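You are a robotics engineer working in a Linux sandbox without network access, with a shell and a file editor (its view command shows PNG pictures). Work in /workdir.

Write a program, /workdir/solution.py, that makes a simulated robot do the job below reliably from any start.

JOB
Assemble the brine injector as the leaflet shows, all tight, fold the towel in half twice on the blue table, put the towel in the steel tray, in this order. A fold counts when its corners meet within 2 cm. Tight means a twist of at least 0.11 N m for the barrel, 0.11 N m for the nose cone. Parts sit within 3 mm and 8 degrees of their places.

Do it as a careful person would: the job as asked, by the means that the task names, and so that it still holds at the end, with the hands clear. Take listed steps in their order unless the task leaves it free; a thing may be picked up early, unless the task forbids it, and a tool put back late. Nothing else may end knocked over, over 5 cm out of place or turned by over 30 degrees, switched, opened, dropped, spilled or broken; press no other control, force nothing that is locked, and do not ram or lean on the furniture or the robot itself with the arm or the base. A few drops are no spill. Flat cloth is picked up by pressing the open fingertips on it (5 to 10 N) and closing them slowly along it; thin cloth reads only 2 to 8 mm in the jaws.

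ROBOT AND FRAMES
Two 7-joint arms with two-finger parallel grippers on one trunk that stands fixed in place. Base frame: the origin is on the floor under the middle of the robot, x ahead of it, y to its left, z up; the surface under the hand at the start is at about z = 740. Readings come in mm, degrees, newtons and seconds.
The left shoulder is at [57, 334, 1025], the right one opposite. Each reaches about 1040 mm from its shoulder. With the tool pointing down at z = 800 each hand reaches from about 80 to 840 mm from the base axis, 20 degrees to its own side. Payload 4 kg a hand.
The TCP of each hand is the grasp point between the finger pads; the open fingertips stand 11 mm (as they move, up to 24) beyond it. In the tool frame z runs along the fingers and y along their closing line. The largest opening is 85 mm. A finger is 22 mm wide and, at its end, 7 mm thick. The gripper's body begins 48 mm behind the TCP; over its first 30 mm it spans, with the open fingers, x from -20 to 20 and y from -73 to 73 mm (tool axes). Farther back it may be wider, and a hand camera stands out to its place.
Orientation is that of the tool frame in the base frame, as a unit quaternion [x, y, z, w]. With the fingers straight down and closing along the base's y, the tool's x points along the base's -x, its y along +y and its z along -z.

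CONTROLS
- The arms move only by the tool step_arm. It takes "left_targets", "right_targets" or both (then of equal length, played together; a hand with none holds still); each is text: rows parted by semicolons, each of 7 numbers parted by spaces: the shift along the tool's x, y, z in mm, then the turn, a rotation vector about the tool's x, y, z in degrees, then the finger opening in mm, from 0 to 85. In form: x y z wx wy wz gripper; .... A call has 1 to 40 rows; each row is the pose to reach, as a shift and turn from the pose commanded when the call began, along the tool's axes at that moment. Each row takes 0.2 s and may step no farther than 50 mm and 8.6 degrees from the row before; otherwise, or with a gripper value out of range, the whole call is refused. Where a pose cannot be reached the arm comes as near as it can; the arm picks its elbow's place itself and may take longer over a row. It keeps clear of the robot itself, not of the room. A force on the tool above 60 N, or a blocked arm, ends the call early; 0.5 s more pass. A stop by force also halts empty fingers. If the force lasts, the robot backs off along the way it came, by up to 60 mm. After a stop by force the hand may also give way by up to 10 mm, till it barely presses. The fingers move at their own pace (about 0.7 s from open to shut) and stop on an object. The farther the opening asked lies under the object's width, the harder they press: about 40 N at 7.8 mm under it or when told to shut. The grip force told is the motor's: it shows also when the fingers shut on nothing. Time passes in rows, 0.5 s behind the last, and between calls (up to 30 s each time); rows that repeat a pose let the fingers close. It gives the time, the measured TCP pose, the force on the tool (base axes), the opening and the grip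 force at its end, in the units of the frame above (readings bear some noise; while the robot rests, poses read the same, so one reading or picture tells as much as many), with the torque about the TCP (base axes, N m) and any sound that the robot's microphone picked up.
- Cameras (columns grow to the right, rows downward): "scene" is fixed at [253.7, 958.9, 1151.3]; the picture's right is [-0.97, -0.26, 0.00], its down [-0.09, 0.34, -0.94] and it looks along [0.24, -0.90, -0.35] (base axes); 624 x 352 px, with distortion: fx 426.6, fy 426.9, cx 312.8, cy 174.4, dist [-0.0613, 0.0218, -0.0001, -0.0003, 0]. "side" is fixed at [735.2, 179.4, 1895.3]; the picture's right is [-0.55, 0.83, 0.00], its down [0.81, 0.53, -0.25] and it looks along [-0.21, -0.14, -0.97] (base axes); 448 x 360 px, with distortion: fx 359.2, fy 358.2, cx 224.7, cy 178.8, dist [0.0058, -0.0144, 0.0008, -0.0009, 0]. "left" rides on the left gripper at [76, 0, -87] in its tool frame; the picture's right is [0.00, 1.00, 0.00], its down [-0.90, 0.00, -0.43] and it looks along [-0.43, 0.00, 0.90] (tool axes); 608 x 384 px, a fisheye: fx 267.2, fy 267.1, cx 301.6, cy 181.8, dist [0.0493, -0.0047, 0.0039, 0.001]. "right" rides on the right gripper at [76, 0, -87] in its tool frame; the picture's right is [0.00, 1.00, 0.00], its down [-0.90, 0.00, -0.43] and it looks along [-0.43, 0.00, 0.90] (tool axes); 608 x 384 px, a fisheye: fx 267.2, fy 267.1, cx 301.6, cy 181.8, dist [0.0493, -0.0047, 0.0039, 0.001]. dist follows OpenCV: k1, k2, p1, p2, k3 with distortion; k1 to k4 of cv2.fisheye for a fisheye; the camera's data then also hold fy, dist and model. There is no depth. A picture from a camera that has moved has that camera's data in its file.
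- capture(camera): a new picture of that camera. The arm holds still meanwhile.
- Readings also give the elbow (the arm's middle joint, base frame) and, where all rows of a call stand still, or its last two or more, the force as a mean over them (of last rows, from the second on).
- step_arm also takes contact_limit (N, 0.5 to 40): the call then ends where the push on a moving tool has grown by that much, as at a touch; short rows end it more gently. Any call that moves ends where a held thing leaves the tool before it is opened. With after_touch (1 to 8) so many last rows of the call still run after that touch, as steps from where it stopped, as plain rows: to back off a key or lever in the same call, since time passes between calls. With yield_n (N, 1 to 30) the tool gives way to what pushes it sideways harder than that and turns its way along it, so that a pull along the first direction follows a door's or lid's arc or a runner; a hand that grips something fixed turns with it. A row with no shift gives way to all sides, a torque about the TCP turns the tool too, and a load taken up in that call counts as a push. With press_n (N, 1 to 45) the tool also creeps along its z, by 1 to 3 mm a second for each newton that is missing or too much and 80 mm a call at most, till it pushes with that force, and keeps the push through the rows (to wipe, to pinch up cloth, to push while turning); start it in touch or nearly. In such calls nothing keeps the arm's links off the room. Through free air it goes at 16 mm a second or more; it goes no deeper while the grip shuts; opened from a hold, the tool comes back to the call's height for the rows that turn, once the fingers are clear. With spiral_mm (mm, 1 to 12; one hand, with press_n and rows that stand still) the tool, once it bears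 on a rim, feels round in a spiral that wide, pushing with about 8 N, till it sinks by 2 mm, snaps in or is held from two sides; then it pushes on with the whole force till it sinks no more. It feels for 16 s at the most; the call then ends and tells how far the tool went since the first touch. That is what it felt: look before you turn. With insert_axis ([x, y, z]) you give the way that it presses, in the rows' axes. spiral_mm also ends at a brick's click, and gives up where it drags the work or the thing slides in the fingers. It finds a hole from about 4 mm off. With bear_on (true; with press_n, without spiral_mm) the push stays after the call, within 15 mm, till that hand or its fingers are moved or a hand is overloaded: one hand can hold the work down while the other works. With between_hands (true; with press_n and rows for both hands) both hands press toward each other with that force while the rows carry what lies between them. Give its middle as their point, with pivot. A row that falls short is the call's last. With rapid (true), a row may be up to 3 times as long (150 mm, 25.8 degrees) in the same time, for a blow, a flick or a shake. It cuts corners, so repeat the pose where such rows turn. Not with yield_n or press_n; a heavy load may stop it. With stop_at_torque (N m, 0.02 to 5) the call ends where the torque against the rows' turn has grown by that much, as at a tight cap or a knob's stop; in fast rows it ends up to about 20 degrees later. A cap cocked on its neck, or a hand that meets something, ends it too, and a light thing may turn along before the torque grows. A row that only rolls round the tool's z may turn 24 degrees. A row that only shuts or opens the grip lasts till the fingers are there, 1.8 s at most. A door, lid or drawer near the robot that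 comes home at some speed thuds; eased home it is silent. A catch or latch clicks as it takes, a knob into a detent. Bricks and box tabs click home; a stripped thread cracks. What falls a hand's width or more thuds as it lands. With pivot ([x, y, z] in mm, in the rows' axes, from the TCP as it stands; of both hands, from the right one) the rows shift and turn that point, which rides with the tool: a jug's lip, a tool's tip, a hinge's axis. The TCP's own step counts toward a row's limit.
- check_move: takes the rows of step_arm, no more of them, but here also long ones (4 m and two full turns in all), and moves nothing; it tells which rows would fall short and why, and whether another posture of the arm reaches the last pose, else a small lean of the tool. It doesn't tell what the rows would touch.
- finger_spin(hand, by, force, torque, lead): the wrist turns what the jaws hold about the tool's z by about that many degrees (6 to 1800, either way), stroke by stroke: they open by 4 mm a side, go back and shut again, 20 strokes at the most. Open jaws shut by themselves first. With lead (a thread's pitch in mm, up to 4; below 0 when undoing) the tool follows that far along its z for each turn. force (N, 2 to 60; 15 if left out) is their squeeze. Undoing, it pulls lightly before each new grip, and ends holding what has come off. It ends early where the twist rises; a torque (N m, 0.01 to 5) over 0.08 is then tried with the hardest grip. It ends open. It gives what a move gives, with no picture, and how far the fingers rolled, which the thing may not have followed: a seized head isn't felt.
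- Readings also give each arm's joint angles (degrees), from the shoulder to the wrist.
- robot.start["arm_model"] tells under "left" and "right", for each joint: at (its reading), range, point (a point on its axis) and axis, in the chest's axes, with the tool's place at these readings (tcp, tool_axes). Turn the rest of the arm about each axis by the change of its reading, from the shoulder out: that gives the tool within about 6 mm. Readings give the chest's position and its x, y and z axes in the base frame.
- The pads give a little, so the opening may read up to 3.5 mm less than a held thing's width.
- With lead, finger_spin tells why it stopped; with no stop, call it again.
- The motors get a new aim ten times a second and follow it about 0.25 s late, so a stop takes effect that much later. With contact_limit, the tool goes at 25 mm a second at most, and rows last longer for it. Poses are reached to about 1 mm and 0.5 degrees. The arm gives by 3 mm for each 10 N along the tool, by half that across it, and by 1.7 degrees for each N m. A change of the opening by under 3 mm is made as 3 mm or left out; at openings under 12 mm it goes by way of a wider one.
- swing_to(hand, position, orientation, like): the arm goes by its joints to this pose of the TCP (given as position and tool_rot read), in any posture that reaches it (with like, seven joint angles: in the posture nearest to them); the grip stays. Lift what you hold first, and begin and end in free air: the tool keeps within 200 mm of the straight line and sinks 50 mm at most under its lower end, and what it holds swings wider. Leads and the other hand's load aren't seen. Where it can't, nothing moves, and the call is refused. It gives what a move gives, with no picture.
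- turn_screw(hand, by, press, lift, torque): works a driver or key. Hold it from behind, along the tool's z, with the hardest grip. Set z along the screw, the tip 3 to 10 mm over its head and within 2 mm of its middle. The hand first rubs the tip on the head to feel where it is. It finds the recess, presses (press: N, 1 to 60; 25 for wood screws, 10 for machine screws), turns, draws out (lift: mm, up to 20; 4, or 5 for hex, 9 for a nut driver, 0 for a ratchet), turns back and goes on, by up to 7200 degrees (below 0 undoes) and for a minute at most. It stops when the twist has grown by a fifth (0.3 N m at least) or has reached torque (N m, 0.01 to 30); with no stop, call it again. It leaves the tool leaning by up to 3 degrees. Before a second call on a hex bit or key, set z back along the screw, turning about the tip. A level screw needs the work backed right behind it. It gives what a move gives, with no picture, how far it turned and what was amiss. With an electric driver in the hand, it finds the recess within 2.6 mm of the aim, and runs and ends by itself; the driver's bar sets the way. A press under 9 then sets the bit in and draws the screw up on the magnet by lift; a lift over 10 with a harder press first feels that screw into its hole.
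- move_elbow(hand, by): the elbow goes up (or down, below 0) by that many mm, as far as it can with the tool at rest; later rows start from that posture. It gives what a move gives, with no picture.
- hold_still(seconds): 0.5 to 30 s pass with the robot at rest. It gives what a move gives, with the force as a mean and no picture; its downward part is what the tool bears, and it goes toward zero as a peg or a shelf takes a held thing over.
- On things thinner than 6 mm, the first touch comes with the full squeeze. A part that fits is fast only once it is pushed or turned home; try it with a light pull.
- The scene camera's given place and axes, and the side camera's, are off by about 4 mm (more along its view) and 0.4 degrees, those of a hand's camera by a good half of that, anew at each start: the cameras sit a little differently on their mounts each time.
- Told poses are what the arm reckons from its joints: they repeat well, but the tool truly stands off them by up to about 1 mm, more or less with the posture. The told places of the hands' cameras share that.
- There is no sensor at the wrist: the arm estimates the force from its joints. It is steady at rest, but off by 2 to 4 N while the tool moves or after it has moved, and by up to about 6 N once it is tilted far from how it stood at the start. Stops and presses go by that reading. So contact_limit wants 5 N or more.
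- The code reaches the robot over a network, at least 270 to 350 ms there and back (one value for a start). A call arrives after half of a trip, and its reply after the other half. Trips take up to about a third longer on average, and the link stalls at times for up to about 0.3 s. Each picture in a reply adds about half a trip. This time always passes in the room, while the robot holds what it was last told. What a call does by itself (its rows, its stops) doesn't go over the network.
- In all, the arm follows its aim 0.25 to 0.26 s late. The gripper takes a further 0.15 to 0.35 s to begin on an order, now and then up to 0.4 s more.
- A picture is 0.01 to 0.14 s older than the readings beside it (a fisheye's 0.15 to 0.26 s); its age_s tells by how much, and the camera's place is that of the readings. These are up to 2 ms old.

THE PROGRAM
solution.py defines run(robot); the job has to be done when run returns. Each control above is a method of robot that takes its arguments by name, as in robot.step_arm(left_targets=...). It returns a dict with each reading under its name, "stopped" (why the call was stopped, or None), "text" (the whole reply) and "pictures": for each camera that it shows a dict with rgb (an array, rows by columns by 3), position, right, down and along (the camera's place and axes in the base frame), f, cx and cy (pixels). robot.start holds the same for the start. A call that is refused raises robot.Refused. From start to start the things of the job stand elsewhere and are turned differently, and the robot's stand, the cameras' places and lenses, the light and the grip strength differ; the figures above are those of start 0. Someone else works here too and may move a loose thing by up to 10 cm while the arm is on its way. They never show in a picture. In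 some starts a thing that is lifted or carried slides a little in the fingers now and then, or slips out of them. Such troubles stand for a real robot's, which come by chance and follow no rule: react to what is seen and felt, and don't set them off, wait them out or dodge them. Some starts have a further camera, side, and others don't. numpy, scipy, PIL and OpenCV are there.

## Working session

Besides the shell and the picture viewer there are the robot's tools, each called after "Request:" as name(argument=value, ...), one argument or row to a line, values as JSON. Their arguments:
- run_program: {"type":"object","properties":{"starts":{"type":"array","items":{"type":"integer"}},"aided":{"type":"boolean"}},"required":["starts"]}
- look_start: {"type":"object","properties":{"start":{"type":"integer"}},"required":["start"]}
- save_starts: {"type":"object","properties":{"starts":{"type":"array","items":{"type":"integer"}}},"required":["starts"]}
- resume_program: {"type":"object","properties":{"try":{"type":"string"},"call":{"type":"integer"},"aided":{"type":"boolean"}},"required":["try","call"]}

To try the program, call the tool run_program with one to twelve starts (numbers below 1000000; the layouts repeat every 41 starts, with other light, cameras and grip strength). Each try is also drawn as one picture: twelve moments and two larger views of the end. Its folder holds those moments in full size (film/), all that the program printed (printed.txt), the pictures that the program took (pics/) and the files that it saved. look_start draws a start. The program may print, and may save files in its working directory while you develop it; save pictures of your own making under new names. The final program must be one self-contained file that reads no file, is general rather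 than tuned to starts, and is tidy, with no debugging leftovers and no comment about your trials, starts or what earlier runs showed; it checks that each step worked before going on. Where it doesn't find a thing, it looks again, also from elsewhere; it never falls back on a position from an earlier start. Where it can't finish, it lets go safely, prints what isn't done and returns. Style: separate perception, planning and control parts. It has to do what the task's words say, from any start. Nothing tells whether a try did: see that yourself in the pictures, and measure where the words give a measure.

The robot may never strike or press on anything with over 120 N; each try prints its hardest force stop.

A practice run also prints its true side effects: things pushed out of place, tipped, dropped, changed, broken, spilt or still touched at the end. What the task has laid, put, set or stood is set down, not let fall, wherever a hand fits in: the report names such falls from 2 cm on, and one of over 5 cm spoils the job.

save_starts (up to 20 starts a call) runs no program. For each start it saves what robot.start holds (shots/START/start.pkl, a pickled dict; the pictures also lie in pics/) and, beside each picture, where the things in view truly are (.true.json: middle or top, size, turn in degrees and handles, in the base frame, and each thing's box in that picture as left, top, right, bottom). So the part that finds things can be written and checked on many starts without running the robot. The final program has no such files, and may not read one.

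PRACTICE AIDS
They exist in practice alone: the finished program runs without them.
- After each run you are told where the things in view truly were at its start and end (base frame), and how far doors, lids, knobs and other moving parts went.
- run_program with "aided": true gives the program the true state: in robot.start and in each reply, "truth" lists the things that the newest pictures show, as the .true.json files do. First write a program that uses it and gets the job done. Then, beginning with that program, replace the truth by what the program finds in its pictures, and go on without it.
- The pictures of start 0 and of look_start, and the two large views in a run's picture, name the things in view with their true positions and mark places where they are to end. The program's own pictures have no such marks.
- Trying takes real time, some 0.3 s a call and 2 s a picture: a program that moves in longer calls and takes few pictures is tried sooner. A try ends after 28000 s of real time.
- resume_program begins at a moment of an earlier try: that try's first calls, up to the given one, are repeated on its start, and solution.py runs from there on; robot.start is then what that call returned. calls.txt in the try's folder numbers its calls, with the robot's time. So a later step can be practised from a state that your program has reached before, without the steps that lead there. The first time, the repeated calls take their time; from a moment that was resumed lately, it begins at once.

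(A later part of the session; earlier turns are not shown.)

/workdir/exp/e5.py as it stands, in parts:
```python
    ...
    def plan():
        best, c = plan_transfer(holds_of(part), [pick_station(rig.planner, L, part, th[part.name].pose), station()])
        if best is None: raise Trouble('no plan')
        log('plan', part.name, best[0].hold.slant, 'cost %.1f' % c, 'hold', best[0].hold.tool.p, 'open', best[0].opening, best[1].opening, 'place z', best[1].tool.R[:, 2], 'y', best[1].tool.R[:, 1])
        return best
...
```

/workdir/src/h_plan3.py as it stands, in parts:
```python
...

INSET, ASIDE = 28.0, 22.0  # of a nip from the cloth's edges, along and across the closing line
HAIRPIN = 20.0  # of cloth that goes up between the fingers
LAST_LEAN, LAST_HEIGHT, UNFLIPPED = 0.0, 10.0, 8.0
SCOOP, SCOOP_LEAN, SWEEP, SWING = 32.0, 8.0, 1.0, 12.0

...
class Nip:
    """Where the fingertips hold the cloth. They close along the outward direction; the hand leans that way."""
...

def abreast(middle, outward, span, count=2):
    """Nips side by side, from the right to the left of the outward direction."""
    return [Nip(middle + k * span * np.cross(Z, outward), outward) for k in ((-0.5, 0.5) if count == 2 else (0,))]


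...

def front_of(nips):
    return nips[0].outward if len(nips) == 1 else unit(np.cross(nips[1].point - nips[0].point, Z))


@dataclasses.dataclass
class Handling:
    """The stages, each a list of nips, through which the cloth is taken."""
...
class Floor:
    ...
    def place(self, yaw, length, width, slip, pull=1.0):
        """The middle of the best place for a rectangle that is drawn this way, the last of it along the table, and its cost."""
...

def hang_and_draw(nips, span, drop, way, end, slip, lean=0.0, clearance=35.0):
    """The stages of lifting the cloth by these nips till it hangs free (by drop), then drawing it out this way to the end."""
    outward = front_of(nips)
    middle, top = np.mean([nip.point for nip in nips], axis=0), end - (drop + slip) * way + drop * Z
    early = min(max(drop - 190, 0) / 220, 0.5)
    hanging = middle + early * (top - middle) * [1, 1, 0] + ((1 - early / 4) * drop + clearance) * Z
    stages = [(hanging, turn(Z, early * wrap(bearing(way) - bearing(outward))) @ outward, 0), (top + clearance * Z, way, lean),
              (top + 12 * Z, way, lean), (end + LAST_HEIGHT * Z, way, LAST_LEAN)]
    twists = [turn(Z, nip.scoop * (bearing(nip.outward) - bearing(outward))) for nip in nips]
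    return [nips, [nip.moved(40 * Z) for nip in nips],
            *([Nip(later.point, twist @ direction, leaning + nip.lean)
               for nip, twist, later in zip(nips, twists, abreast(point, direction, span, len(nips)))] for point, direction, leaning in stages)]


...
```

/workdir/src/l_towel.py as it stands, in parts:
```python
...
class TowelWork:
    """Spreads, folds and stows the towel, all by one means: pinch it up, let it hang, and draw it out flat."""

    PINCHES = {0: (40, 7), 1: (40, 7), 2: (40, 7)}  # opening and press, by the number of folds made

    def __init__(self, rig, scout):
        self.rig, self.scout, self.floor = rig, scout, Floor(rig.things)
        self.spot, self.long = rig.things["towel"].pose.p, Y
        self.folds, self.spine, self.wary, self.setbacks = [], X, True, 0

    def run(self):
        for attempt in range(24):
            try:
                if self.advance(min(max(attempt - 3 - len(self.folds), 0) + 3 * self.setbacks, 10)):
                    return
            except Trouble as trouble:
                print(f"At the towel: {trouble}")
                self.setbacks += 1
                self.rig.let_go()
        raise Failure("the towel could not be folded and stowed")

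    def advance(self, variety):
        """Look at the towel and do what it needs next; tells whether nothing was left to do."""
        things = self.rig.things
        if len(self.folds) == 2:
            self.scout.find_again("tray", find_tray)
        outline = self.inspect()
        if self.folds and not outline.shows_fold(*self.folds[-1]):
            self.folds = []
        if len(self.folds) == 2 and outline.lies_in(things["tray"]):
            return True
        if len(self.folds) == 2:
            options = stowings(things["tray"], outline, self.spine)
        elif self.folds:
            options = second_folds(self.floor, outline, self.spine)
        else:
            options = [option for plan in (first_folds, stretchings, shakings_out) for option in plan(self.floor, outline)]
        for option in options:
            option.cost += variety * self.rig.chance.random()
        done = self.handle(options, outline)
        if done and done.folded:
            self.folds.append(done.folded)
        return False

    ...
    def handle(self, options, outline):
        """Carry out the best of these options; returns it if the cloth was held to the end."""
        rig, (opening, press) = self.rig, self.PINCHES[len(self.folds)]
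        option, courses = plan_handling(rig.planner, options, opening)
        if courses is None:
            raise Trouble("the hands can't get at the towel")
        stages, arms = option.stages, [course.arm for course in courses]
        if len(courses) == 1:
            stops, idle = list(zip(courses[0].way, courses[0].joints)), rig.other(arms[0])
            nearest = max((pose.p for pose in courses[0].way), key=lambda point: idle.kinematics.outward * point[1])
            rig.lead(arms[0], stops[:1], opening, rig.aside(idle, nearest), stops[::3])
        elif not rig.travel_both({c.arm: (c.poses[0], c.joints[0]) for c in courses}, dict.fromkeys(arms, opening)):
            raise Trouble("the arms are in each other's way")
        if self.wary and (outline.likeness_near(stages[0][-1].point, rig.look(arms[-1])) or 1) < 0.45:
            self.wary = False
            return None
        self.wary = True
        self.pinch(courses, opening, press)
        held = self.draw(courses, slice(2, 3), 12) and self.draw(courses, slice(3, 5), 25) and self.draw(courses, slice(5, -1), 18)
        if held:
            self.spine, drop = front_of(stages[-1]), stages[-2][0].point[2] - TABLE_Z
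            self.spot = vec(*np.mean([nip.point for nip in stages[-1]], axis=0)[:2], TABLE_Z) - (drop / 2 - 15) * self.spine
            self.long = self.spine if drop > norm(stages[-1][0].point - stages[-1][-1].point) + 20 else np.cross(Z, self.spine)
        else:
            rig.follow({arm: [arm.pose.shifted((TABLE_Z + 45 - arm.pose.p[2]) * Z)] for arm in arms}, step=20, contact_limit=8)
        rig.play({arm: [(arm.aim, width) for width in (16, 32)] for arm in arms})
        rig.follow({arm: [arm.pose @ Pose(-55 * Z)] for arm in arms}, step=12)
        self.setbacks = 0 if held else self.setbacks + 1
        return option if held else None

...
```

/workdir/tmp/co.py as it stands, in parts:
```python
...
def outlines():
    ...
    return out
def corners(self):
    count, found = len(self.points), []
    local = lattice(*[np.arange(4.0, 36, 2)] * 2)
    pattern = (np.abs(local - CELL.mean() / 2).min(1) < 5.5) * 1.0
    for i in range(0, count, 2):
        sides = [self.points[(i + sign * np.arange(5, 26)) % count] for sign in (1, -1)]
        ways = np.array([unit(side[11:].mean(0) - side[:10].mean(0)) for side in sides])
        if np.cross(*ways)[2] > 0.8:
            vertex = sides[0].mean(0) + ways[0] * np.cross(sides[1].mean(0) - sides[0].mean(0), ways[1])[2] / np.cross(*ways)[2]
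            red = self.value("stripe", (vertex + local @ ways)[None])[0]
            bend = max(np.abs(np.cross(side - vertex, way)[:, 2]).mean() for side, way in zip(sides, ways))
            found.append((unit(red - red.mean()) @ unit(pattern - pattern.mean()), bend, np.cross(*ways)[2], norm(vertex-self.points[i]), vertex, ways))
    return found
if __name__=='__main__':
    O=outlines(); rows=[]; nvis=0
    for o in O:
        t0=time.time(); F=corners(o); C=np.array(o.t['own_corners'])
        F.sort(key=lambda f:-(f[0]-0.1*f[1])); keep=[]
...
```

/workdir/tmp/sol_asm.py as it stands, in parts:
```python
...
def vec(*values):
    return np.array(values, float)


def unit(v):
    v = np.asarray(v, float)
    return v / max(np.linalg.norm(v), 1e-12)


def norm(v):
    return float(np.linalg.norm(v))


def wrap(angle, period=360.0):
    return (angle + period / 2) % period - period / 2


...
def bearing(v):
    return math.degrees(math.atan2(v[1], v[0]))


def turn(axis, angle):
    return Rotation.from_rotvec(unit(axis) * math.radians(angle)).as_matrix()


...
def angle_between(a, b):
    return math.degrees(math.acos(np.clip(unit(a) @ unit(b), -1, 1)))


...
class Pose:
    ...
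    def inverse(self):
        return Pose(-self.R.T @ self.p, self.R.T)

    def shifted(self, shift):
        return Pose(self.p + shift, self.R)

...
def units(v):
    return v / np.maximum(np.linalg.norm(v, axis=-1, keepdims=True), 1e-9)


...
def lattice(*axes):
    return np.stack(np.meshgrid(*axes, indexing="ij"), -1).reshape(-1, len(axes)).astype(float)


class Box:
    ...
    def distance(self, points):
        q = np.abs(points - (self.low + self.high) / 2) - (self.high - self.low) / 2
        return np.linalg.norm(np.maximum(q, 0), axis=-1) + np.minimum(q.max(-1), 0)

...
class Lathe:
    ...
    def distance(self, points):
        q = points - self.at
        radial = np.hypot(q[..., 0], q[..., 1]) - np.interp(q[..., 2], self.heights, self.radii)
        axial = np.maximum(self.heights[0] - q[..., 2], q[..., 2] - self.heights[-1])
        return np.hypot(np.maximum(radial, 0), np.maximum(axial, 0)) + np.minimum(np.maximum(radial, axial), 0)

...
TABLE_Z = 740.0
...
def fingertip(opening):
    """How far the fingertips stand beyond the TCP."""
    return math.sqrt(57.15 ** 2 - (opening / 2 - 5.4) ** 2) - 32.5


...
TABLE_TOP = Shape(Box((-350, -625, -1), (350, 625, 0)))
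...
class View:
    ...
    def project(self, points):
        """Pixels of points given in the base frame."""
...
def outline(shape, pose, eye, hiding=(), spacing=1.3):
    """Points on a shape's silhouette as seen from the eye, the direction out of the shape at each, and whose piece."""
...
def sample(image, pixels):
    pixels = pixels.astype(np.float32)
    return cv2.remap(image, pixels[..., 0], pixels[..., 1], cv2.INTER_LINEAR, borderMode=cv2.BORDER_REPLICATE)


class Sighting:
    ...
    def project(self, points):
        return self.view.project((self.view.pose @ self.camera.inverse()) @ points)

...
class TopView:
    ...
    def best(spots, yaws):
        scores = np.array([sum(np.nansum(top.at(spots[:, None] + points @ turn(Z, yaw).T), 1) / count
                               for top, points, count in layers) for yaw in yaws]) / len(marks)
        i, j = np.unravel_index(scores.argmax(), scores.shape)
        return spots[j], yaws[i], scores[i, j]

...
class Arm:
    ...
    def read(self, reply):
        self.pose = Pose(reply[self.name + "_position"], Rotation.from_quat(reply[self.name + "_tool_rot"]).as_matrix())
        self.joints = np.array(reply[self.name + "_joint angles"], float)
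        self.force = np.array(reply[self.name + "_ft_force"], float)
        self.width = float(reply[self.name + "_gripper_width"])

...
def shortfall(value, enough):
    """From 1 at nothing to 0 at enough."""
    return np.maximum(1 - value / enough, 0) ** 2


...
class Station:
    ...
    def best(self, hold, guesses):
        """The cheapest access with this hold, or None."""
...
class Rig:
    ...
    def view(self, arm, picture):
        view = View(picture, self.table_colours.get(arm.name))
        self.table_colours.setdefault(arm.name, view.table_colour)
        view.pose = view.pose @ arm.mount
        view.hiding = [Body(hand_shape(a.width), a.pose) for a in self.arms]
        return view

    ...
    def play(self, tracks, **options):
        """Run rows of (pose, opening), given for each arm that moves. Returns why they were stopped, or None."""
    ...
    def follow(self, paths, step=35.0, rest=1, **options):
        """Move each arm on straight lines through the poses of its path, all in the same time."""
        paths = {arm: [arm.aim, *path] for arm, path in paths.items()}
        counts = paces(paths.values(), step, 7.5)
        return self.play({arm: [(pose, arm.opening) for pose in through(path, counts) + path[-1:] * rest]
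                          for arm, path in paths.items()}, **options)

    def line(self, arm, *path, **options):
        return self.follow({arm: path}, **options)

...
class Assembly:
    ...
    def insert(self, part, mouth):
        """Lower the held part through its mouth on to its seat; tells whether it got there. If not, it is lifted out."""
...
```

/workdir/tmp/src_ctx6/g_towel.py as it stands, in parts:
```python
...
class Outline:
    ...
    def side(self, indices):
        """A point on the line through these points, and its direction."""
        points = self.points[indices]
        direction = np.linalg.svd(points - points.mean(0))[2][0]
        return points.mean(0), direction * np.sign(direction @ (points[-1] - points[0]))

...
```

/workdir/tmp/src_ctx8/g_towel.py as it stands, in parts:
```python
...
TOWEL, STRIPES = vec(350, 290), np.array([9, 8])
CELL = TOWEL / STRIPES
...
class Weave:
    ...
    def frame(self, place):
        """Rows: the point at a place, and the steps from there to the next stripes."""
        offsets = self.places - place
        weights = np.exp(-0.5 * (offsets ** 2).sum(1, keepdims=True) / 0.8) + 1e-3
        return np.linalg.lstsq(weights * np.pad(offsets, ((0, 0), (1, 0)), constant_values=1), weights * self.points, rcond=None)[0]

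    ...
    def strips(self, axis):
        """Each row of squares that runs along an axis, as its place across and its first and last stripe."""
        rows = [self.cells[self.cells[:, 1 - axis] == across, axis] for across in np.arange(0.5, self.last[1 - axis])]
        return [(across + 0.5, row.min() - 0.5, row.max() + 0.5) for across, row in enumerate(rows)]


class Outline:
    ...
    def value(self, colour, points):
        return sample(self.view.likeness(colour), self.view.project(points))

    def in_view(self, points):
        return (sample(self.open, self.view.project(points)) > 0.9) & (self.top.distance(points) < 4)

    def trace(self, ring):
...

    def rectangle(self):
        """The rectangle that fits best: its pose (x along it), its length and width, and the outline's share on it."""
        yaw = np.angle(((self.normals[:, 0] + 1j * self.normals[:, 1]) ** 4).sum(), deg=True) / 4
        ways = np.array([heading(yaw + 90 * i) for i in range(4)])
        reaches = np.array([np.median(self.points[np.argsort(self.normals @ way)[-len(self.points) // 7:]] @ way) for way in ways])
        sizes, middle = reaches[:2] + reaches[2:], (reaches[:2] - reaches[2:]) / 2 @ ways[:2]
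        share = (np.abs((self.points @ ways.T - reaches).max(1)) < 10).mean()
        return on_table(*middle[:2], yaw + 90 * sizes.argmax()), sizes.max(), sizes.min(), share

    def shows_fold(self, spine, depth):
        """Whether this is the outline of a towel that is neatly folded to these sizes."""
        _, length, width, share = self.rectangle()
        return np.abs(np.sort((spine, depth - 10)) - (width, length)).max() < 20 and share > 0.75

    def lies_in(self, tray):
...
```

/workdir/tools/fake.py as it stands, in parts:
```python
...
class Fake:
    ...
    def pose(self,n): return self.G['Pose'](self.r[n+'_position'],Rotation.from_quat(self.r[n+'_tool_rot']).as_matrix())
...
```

```bash
cd /workdir; mkdir -p tmp/src_ctx9; cp src/*.py tmp/src_ctx9/; grep -n "TABLE_TOP\|^TRAY\|^LEAFLET" src/*.py | head; python - <<'E'
import re
p='src/g_towel.py'; s=open(p).read()
s=s.replace('''        return (sample(self.open, self.view.project(points)) > 0.9) & (self.top.distance(points) < 4)
''','''        on_top = (np.abs(self.top.pose.inverse() @ points) < TABLE_TOP.vertices.max(0) - [5, 5, -99]).all(-1)
        return on_top & (sample(self.open, self.view.project(points)) > 0.9)
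''')
s=s.replace('''    def rectangle(self):''','''    def corners(self):
        """Bends of the edge that may be the towel's own corners, best first: (likeness, point, inward direction)."""
        local, middle, found = lattice(*[np.arange(4.0, 38, 2)] * 2), self.points.mean(0), []
        patterns = np.exp(-0.5 * (np.abs(local - lattice(*[(17, 20, 23)] * 2)[:, None]).min(-1) / 4.5) ** 2)
        patterns, reach = units(patterns - patterns.mean(1, keepdims=True)), np.linalg.norm(self.points - middle, axis=1).max()
        for i in np.flatnonzero(self.free)[::2]:
            sides = self.points[(i + np.outer((1, -1), range(4, 22))) % len(self.points)]
            ways, (first, second) = units(sides[:, 9:].mean(1) - sides[:, :9].mean(1)), sides.mean(1)
            if np.cross(*ways)[2] > 0.7:
                vertex = first + ways[0] * np.cross(second - first, ways[1])[2] / np.cross(*ways)[2]
                red = self.value("stripe", (vertex + local @ ways)[None])[0]
                likeness = (patterns @ unit(red - red.mean())).max() + 1.2 * (norm(self.points[i] - middle) / reach - 1)
                found.append((likeness - norm(vertex - self.points[i]) / 40, self.points[i], unit(ways.sum(0))))
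        found.sort(key=lambda corner: -corner[0])
        return [corner for k, corner in enumerate(found) if all(norm(corner[1] - better[1]) > 25 for better in found[:k])]

    def rectangle(self):''')
s=s.replace('''        return np.abs(np.sort((spine, depth - 10)) - (width, length)).max() < 20 and share > 0.75
''','''        return np.abs(np.sort((spine, depth)) + 7 - (width, length)).max() < 14 and share > 0.8
''')
open(p,'w').write(s)

p='src/h_plan3.py'; s=open('tmp/src_ctx8/h_plan3.py').read()
s=s.replace('''INSET, ASIDE = 28.0, 22.0  # of a nip from the cloth's edges, along and across the closing line
HAIRPIN = 20.0  # of cloth that goes up between the fingers
LAST_LEAN, LAST_HEIGHT, UNFLIPPED = 0.0, 10.0, 8.0
''','''ASIDE = 22.0  # of a nip from the cloth's edge, across the closing line
SWEEPS = [42.0, 80.0, 80.0]  # the opening from which the fingers gather the cloth, by the number of folds in it
LEANS = [0.0, 20.0, 20.0]  # of the hand as it lays the gathered cloth down
''')
s=s.replace('''def abreast(middle''','''def front_of(nips):
    return nips[0].outward if len(nips) == 1 else unit(np.cross(nips[1].point - nips[0].point, Z))


def abreast(middle''')
a=s.index('def hang_and_draw'); s=s[:a]+'''def hang_and_draw(nips, span, drop, way, end, slip, leans, clearance):
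    """The stages of lifting the cloth by these nips till it hangs free (by drop), then drawing it out this way to the end."""
    outward = front_of(nips)
    middle, top = np.mean([nip.point for nip in nips], axis=0), end - (drop + slip) * way + drop * Z
    early = min(max(drop - 190, 0) / 220, 0.5)
    hanging = middle + early * (top - middle) * [1, 1, 0] + ((1 - early / 4) * drop + clearance) * Z
    stages = [(hanging, turn(Z, early * wrap(bearing(way) - bearing(outward))) @ outward, 0), (top + clearance * Z, way, leans[0]),
              (top + 12 * Z, way, leans[0]), (end + 10 * Z, way, leans[1])]
    return [nips, [Nip(nip.point + 40 * Z, nip.outward) for nip in nips],
            *(abreast(point, direction, span, lean, len(nips)) for point, direction, lean in stages)]


def layings(floor, nips, span, drop, width, cost, folds=0, folded=()):
    """Options for laying the cloth out anew on the table, with the outward side of the nips ahead."""
    options, length = [], 20 * round((drop + SWEEPS[folds]) / 20)
    for way, share in itertools.product(map(heading, range(0, 360, 30)), (0.3, 0.15)):
        middle, crowding = floor.place(bearing(way), length, width, share * length)
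        end = middle + way * (drop / 2 - SWEEPS[folds] / 5)
        for lean in (0, 30, 55)[:1 + (drop > 200) + (drop > 300)]:
            stages = hang_and_draw(nips, span, drop, way, end, share * length, (lean, LEANS[folds]), 20 if drop > 380 else 35)
            track = np.array([[nip.point for nip in stage] for stage in stages])
            track = np.linspace(track[:-1], track[1:], 5)
            swing = angle_between(front_of(nips), way)
            nearness = shortfall(np.linalg.norm((track - floor.stand)[..., :2], axis=-1).min() - 60, 80)
            askew = abs(way[0] * way[1]) * (8 if len(nips) > 1 and drop > 200 else 2)
            options.append(Handling(stages, cost + crowding + askew + (swing + lean) / 60 + 10 * nearness + 0.45 / share - 1.5, folded))
    return options


def turned_round(nips):
    return [Nip(nip.point, -nip.outward) for nip in nips[::-1]]


def nips_on(weave, axis, across, ends):
    """Nips at the two ends of a line along an axis of the weave; their outward side is that of the higher places."""
    frames = [weave.frame(np.roll((along, across), axis)) for along in ends]
    nips = [Nip(vec(*frame[0, :2], TABLE_Z), unit(frame[2 - axis])) for frame in frames]
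    return nips if np.cross(nips[1].point - nips[0].point, Z) @ nips[0].outward > 0 else nips[::-1]


def stretchings(floor, outline):
    """Options for lifting the towel by a long line of its weave, a hem at best. It is turned over as it is laid."""
    lines = []
    for weave, axis, end in itertools.product(outline.weaves, (0, 1), (0, 1)):
        size = TOWEL if len(weave.cells) > 20 else np.roll(vec(*TOWEL[::-1]), axis)
        for across, first, last in weave.strips(axis):
            inside, missing = abs(across - end * weave.last[1 - axis]) - 0.5, STRIPES[axis] - 1 - (last - first)
            hem = min(weave.hems[1 - axis, end] * STRIPES[axis] / (last - first), 1) if inside < 1 else 0
            nips = nips_on(weave, axis, across + (end - 0.5) / 2, (first + 0.08, last - 0.08))
            drop = math.hypot(size[1 - axis] - (inside + 0.75) * CELL.min() - SWEEPS[0] / 2, ASIDE + missing * CELL[axis])
            if last - first > 2 and inside < weave.last[1 - axis] / 2:
                lines.append((16 + 3.2 * missing + 8 * (1 - hem) + 1.5 * inside, nips if end else turned_round(nips),
                              0.99 * (last - first - 0.16) * size[axis] / STRIPES[axis], min(drop, 400), TOWEL[axis] + 20))
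    return [option for cost, nips, *rest in sorted(lines, key=lambda line: line[0])[:5]
            for option in layings(floor, turned_round(nips), *rest, cost) + layings(floor, nips, *rest, cost + 8)]


def shakings_out(floor, outline):
    """Options for lifting the towel by one of its corners, which opens a heap."""
    return [option for likeness, point, inward in outline.corners()[:4]
            for option in layings(floor, [Nip(vec(*point[:2], TABLE_Z) + 36 * inward, inward)], 0, 405, 250, 43 - 25 * likeness)]


def halvings(floor, nips, spine, depth, cost, folds):
    """Options for folding the cloth along the line through two nips, by lifting it there and laying it down doubled."""
    span, drop = 0.995 * (spine - 2 * ASIDE), depth - SWEEPS[folds] / 2
    return [option for pair in (nips, turned_round(nips))
            for option in layings(floor, pair, span, drop, spine + 20, cost, folds, (spine, depth))]


def first_folds(floor, outline, drawn):
    """The middle line is found by counting stripes from a hem. The edge by which the towel was drawn may be turned in."""
    options = []
    for weave, axis in itertools.product(outline.weaves[:1], (0, 1)):
        hidden, step = (STRIPES - 1 - weave.last)[1 - axis], unit(weave.frame(weave.last / 2)[2 - axis])
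        hems = weave.hems[1 - axis] + vec(0.25, -0.25) * (step @ drawn)
        across = (STRIPES[1 - axis] - 1) / 2 - hidden * hems.argmax()
        ends = ASIDE / CELL[axis] - 0.5, STRIPES[axis] - 0.5 - ASIDE / CELL[axis]
        seen = all(np.abs(weave.cells - np.roll((along, across), axis)).max(1).min() < 0.6 for along in ends)
        sure = hidden == 0 or 0 < hidden < 3 and np.ptp(hems) > 0.35 and hems.max() > 0.7
        if seen and sure and weave.last[axis] == STRIPES[axis] - 1 and np.ptp(outline.points @ step) > TOWEL[1 - axis] - 50:
            rows = STRIPES[1 - axis] - 1 - (hidden > 0) - (hidden > 0)
            cost = 1.2 * max(rows * weave.last[axis] - len(weave.cells), 0) + 8 * (2 - weave.hems[axis].sum()) - 5 * axis
            options += halvings(floor, nips_on(weave, axis, across, ends), TOWEL[axis], TOWEL[1 - axis] / 2, cost, 0)
    return options


def nips_by_spine(outline, spine, folds, span=0.0):
    """Nips behind that edge of the folded towel which faces this way, and how far the cloth would hang from them."""
    pose, *sizes, _ = outline.rectangle()
    outward, size = max(((sign * pose.R[:, i], size) for i, size in enumerate(sizes) for sign in (1, -1)),
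                        key=lambda side: side[0] @ spine)
    inset = SWEEPS[folds] / 2 + 10
    return abreast(pose.p + (size / 2 - inset) * outward, outward, span, 0, 1 + (span > 0)), size - inset - SWEEPS[folds] / 2


def second_folds(floor, outline, spine, sizes):
    """Options for the second fold; the last resort is to lay the towel elsewhere by the spine of its first."""
    pose, (length, width) = outline.rectangle()[0], sizes
    nips, drop = nips_by_spine(outline, spine, 1, length - 2 * ASIDE)
    return (halvings(floor, abreast(pose.p, pose.R[:, 0], width - 2 * ASIDE), width, length / 2, 0, 1)
            + layings(floor, nips, length - 2 * ASIDE, drop, length + 20, 25, 1))


def stowings(tray, outline, spine):
    """Options for drawing the folded towel into the tray by the spine of its last fold."""
    nips, drop = nips_by_spine(outline, spine, 2)
    ways = [(sign * tray.pose.R[:, i], 3.0 * i) for i in (0, 1) for sign in (1, -1)]
    return [Handling(hang_and_draw(nips, 0, drop, way, tray.pose.p + (drop / 2 - 15) * way + 8 * Z, 30, (0, LEANS[2]), 60),
                     cost + angle_between(nips[0].outward, way) / 60) for way, cost in ways]
'''
open(p,'w').write(s)
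E
cat > tmp/pol.py <<'E'
import sys; sys.path.insert(0,'tmp')
from co import *
O=outlines(); ims=[]; ok=[]
for o in O:
    K=o.corners(); C=np.array(o.t['own_corners'])
    if o.area<0.6*101500: ok.append((K[0][0] if K else -1, bool(K) and np.linalg.norm((C-K[0][1])[:,:2],axis=1).min()<22))
ok=np.array(ok); print(len(ok),ok[:,1].sum(),[(t,int((ok[:,0]>t).sum()),int(ok[ok[:,0]>t,1].sum())) for t in (-1,0,0.1,0.2,0.3,0.4,0.5)])
E
python tmp/pol.py
```

```text
src/c_things.py:32:TABLE_TOP = Shape(Box((-350, -625, -1), (350, 625, 0)))
src/c_things.py:40:TRAY = Shape(Box((-127, -107, 0), (127, 107, 4)), *(Box((123 * s, -107, 0), (127 * s, 107, 25)) for s in (-1, 1)),
src/c_things.py:42:LEAFLET_LEAN = turn(Y, -63)
src/c_things.py:43:LEAFLET = Shape(Box((0, -212, -4), (298, 212, 2)))
src/f_furniture.py:120:    found = {"table top": (refine(Body(TABLE_TOP, table, colour="blue"), views, (15, 15, 0, 0, 0, 2))[0], score),
src/g_parts.py:176:    inside = np.abs(things["table top"].pose.inverse() @ top.points) < TABLE_TOP.vertices.max(0) + (-9, -9, 99)
src/h_plan2.py:235:    rim = (TABLE_TOP.vertices.max(0) - np.abs(things["table top"].pose.inverse() @ spots))[:, :2].min(1) - part.shape.extent
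62 52.0 [(-1, 62, 52), (0, 62, 52), (0.1, 62, 52), (0.2, 61, 51), (0.3, 58, 51), (0.4, 53, 48), (0.5, 43, 41)]
```

```bash
cd /workdir; python - <<'E'
p='src/l_towel.py'; s=open(p).read()
s=s.replace('''    PINCHES = {0: (40, 7), 1: (40, 7), 2: (40, 7)}  # opening and press, by the number of folds made
''','''    PRESSES, RELEASES = [7, 10, 10], [32, 32, 80]  # by the number of folds made
''')
s=s.replace('''self.folds, self.spine, self.wary, self.setbacks = [], X, True, 0''','''self.folds, self.spine, self.wary, self.setbacks, self.thickness = [], X, True, 0, 0.0''')
s=s.replace("min(max(attempt - 3 - len(self.folds), 0) + 3 * self.setbacks, 10)","min(max(attempt - 6, 0) + 3 * self.setbacks, 8)")
s=s.replace('''            options = second_folds(self.floor, outline, self.spine)
        else:
            options = [option for plan in (first_folds, stretchings, shakings_out) for option in plan(self.floor, outline)]
''','''            options = second_folds(self.floor, outline, self.spine, self.folds[0])
        else:
            options = first_folds(self.floor, outline, self.spine) + stretchings(self.floor, outline) + shakings_out(self.floor, outline)
''')
s=s.replace('''        rig, (opening, press) = self.rig, self.PINCHES[len(self.folds)]
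''','''        rig, opening = self.rig, min(SWEEPS[len(self.folds)] + 12 * self.setbacks, 85)
''')
a=s.index("        self.pinch(courses, opening, press)")
s=s[:a]+'''        held = self.pinch(courses, opening) and self.lay(courses)
        rig.follow({arm: [arm.pose @ Pose(-55 * Z)] for arm in arms}, step=12)
        self.setbacks = 0 if held else self.setbacks + 1
        if held:
            self.spine, drop = front_of(stages[-1]), stages[-2][0].point[2] - TABLE_Z
            self.spot = vec(*np.mean([nip.point for nip in stages[-1]], axis=0)[:2], TABLE_Z) - (drop / 2 - 15) * self.spine
            self.long = self.spine if drop > norm(stages[-1][0].point - stages[-1][-1].point) + 20 else np.cross(Z, self.spine)
        return option if held else None

    def pinch(self, courses, opening):
        """Gather the cloth up between the fingers and lift it a little. Unless all its layers come up, smooth it out again."""
        rig, widths = self.rig, np.linspace(opening, 0, round(opening / 6) + 1)
        starts = {c.arm: c.poses[1].shifted((fingertip(opening) - 13) * Z) for c in courses}
        rig.follow({arm: [pose] for arm, pose in starts.items()}, step=15, rest=0)
        rig.play({arm: [(pose, width) for width in (*[opening] * 8, *widths, 0)] for arm, pose in starts.items()},
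                 press_n=self.PRESSES[len(self.folds)])
        pressed = {arm: arm.pose for arm in starts}
        if self.draw(courses, slice(2, 3), 12):
            self.thickness = self.thickness if self.folds else min(arm.width for arm in starts)
            return True
        rig.follow({arm: [pose.shifted(4 * Z)] for arm, pose in pressed.items()}, step=10, rest=0)
        rig.play({arm: [(arm.aim, width) for width in (0, 0, *widths[-3::-1])] for arm in starts}, press_n=5)
        return False

    def lay(self, courses):
        """Let the cloth hang, draw it out and open the fingers; tells whether they held it to the end."""
        rig, arms = self.rig, [course.arm for course in courses]
        held = self.draw(courses, slice(3, 5), 25) and self.draw(courses, slice(5, -1), 18)
        if not held:
            rig.follow({arm: [arm.pose.shifted((TABLE_Z + 45 - arm.pose.p[2]) * Z)] for arm in arms}, step=20, contact_limit=8)
        rig.play({arm: [(arm.aim, width) for width in range(16, self.RELEASES[len(self.folds)] + 1, 16)] for arm in arms})
        return held

    def draw(self, courses, stages, step):
        """Run through some stages; tells whether each hand still has the cloth, and more than one layer of a folded one."""
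        stopped = self.rig.follow({course.arm: course.poses[stages] for course in courses}, step=step)
        return not stopped and min(course.arm.width for course in courses) > (1.25 * self.thickness if self.folds else 0.9)
'''
open(p,'w').write(s)
E
grep -h "^DRAW" runs/01[01]_start*/log.txt | awk '{print $4,$5}' | tr -d '[],' | tr ' ' '\n' | sort -n | uniq -c | tr '\n' ';'; echo; for s in 2 5 7 12 16 19 4 8; do echo -n "$s: "; grep -h "^DRAW 2" runs/011_start$s/log.txt | cut -d' ' -f4- | tr '\n' ' '; echo; done; cat tmp/fk2.py
```

```text
    115 ;     16 0.0;      2 1.3;      1 1.5;      7 1.6;     41 1.9;     11 2.0;     34 2.1;     27 2.2;    113 2.3;    112 2.4;     55 2.5;      1 2.7;      4 2.8;     41 2.9;     12 3.0;      1 3.1;     15 3.2;      1 3.3;     17 3.6;      1 3.7;      1 3.9;      6 4.0;      1 4.4;      3 4.5;      3 6.1;      1 6.4;      4 6.5;      2 6.8;      1 7.3;      3 8.3;      1 9.5;      1 10.0;      4 10.1;      1 10.4;      3 10.9;
2: [2.3] [2.3, 2.3] [3.6, 2.3] [2.3, 2.3] [2.0, 0.0] [2.3, 2.3] [2.3, 2.3] [2.0] [2.3] [3.2] [3.2] [2.0] [0.0] 
5: [2.3] [2.9] [0.0] [1.6] [2.1] [2.3, 2.3] [2.1, 0.0] [3.9, 2.1] [7.3] [2.3] 
7: [2.2] [2.2, 3.0] [2.2, 2.2] [2.2, 2.2] [3.7] [2.2] [1.9] [2.2] [0.0] [0.0] 
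12: [3.2] [2.9, 1.9] [2.4, 2.9] [2.4, 2.9] [2.4, 8.3] [2.9, 3.2] [2.4, 2.4] [2.4, 2.4] [2.9, 2.4] 
16: [2.4] [10.0, 0.0] [3.6, 1.6] [1.9, 2.4] [2.4, 2.4] [2.4, 2.4] [6.5, 2.4] [2.4, 2.4] 
19: [2.9] [3.6] [3.2, 2.5] [2.9, 2.5] [4.0, 2.5] [2.5, 2.5] [3.2, 6.1] [2.1, 2.1] 
4: [2.3] [2.3, 1.9] [1.9, 2.3] [2.3, 2.3] [2.3, 2.3] [2.3, 2.3] [1.5, 0.0] [3.0, 2.3] [2.3, 0.0] [6.8, 3.0] [2.3, 1.9] 
8: [2.0] [0.0, 2.5] [3.6, 2.8] [2.5] [2.8, 2.5] [2.5, 2.5] [2.5, 2.5] [2.5, 10.4] [4.5, 10.9] [10.1, 2.5] 
CLOTH={}
def render(pic,F):
    if not CLOTH: return pic["rgb"]
    v=View(pic); px=np.stack(np.meshgrid(np.arange(608),np.arange(384)),-1); P=v.on_level(px,742); q=CLOTH['pose'].inverse()@P; L,W=CLOTH['size']
    im=np.zeros((384,608,3))+v.table_colour; white=v.table_colour/TABLE_BLUE*0.85
    inside=(np.abs(q[...,0])<L/2)&(np.abs(q[...,1])<W/2)
    if CLOTH['cut']: inside&=(q[...,0]+q[...,1]<CLOTH['cut'])
    cell=CELL if CLOTH.get('long',L>W) else CELL[::-1]
    st=(np.abs((q[...,:2]+(L/2,W/2))%cell-cell/2)<4).any(-1)
    im[inside]=white; im[inside&st]=white*(0.85,0.3,0.3)
    return np.clip(im,0,255).astype(np.uint8)
_h=TowelWork.handle
def _handle(self,options,outline):
    n=len(self.folds)
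    r=_h(self,options,outline)
    if r:
        span=norm(r.stages[-1][0].point-r.stages[-1][-1].point)
        size=(r.folded[1]-8,r.folded[0]) if r.folded else (self.folds[-1][1]-8,self.folds[-1][0]) if n else (290,350) if span>270 else (350,290)
        CLOTH.update(pose=on_table(*self.spot[:2],bearing(self.spine)),size=size,cut=0)
    return r
TowelWork.handle=_handle
```

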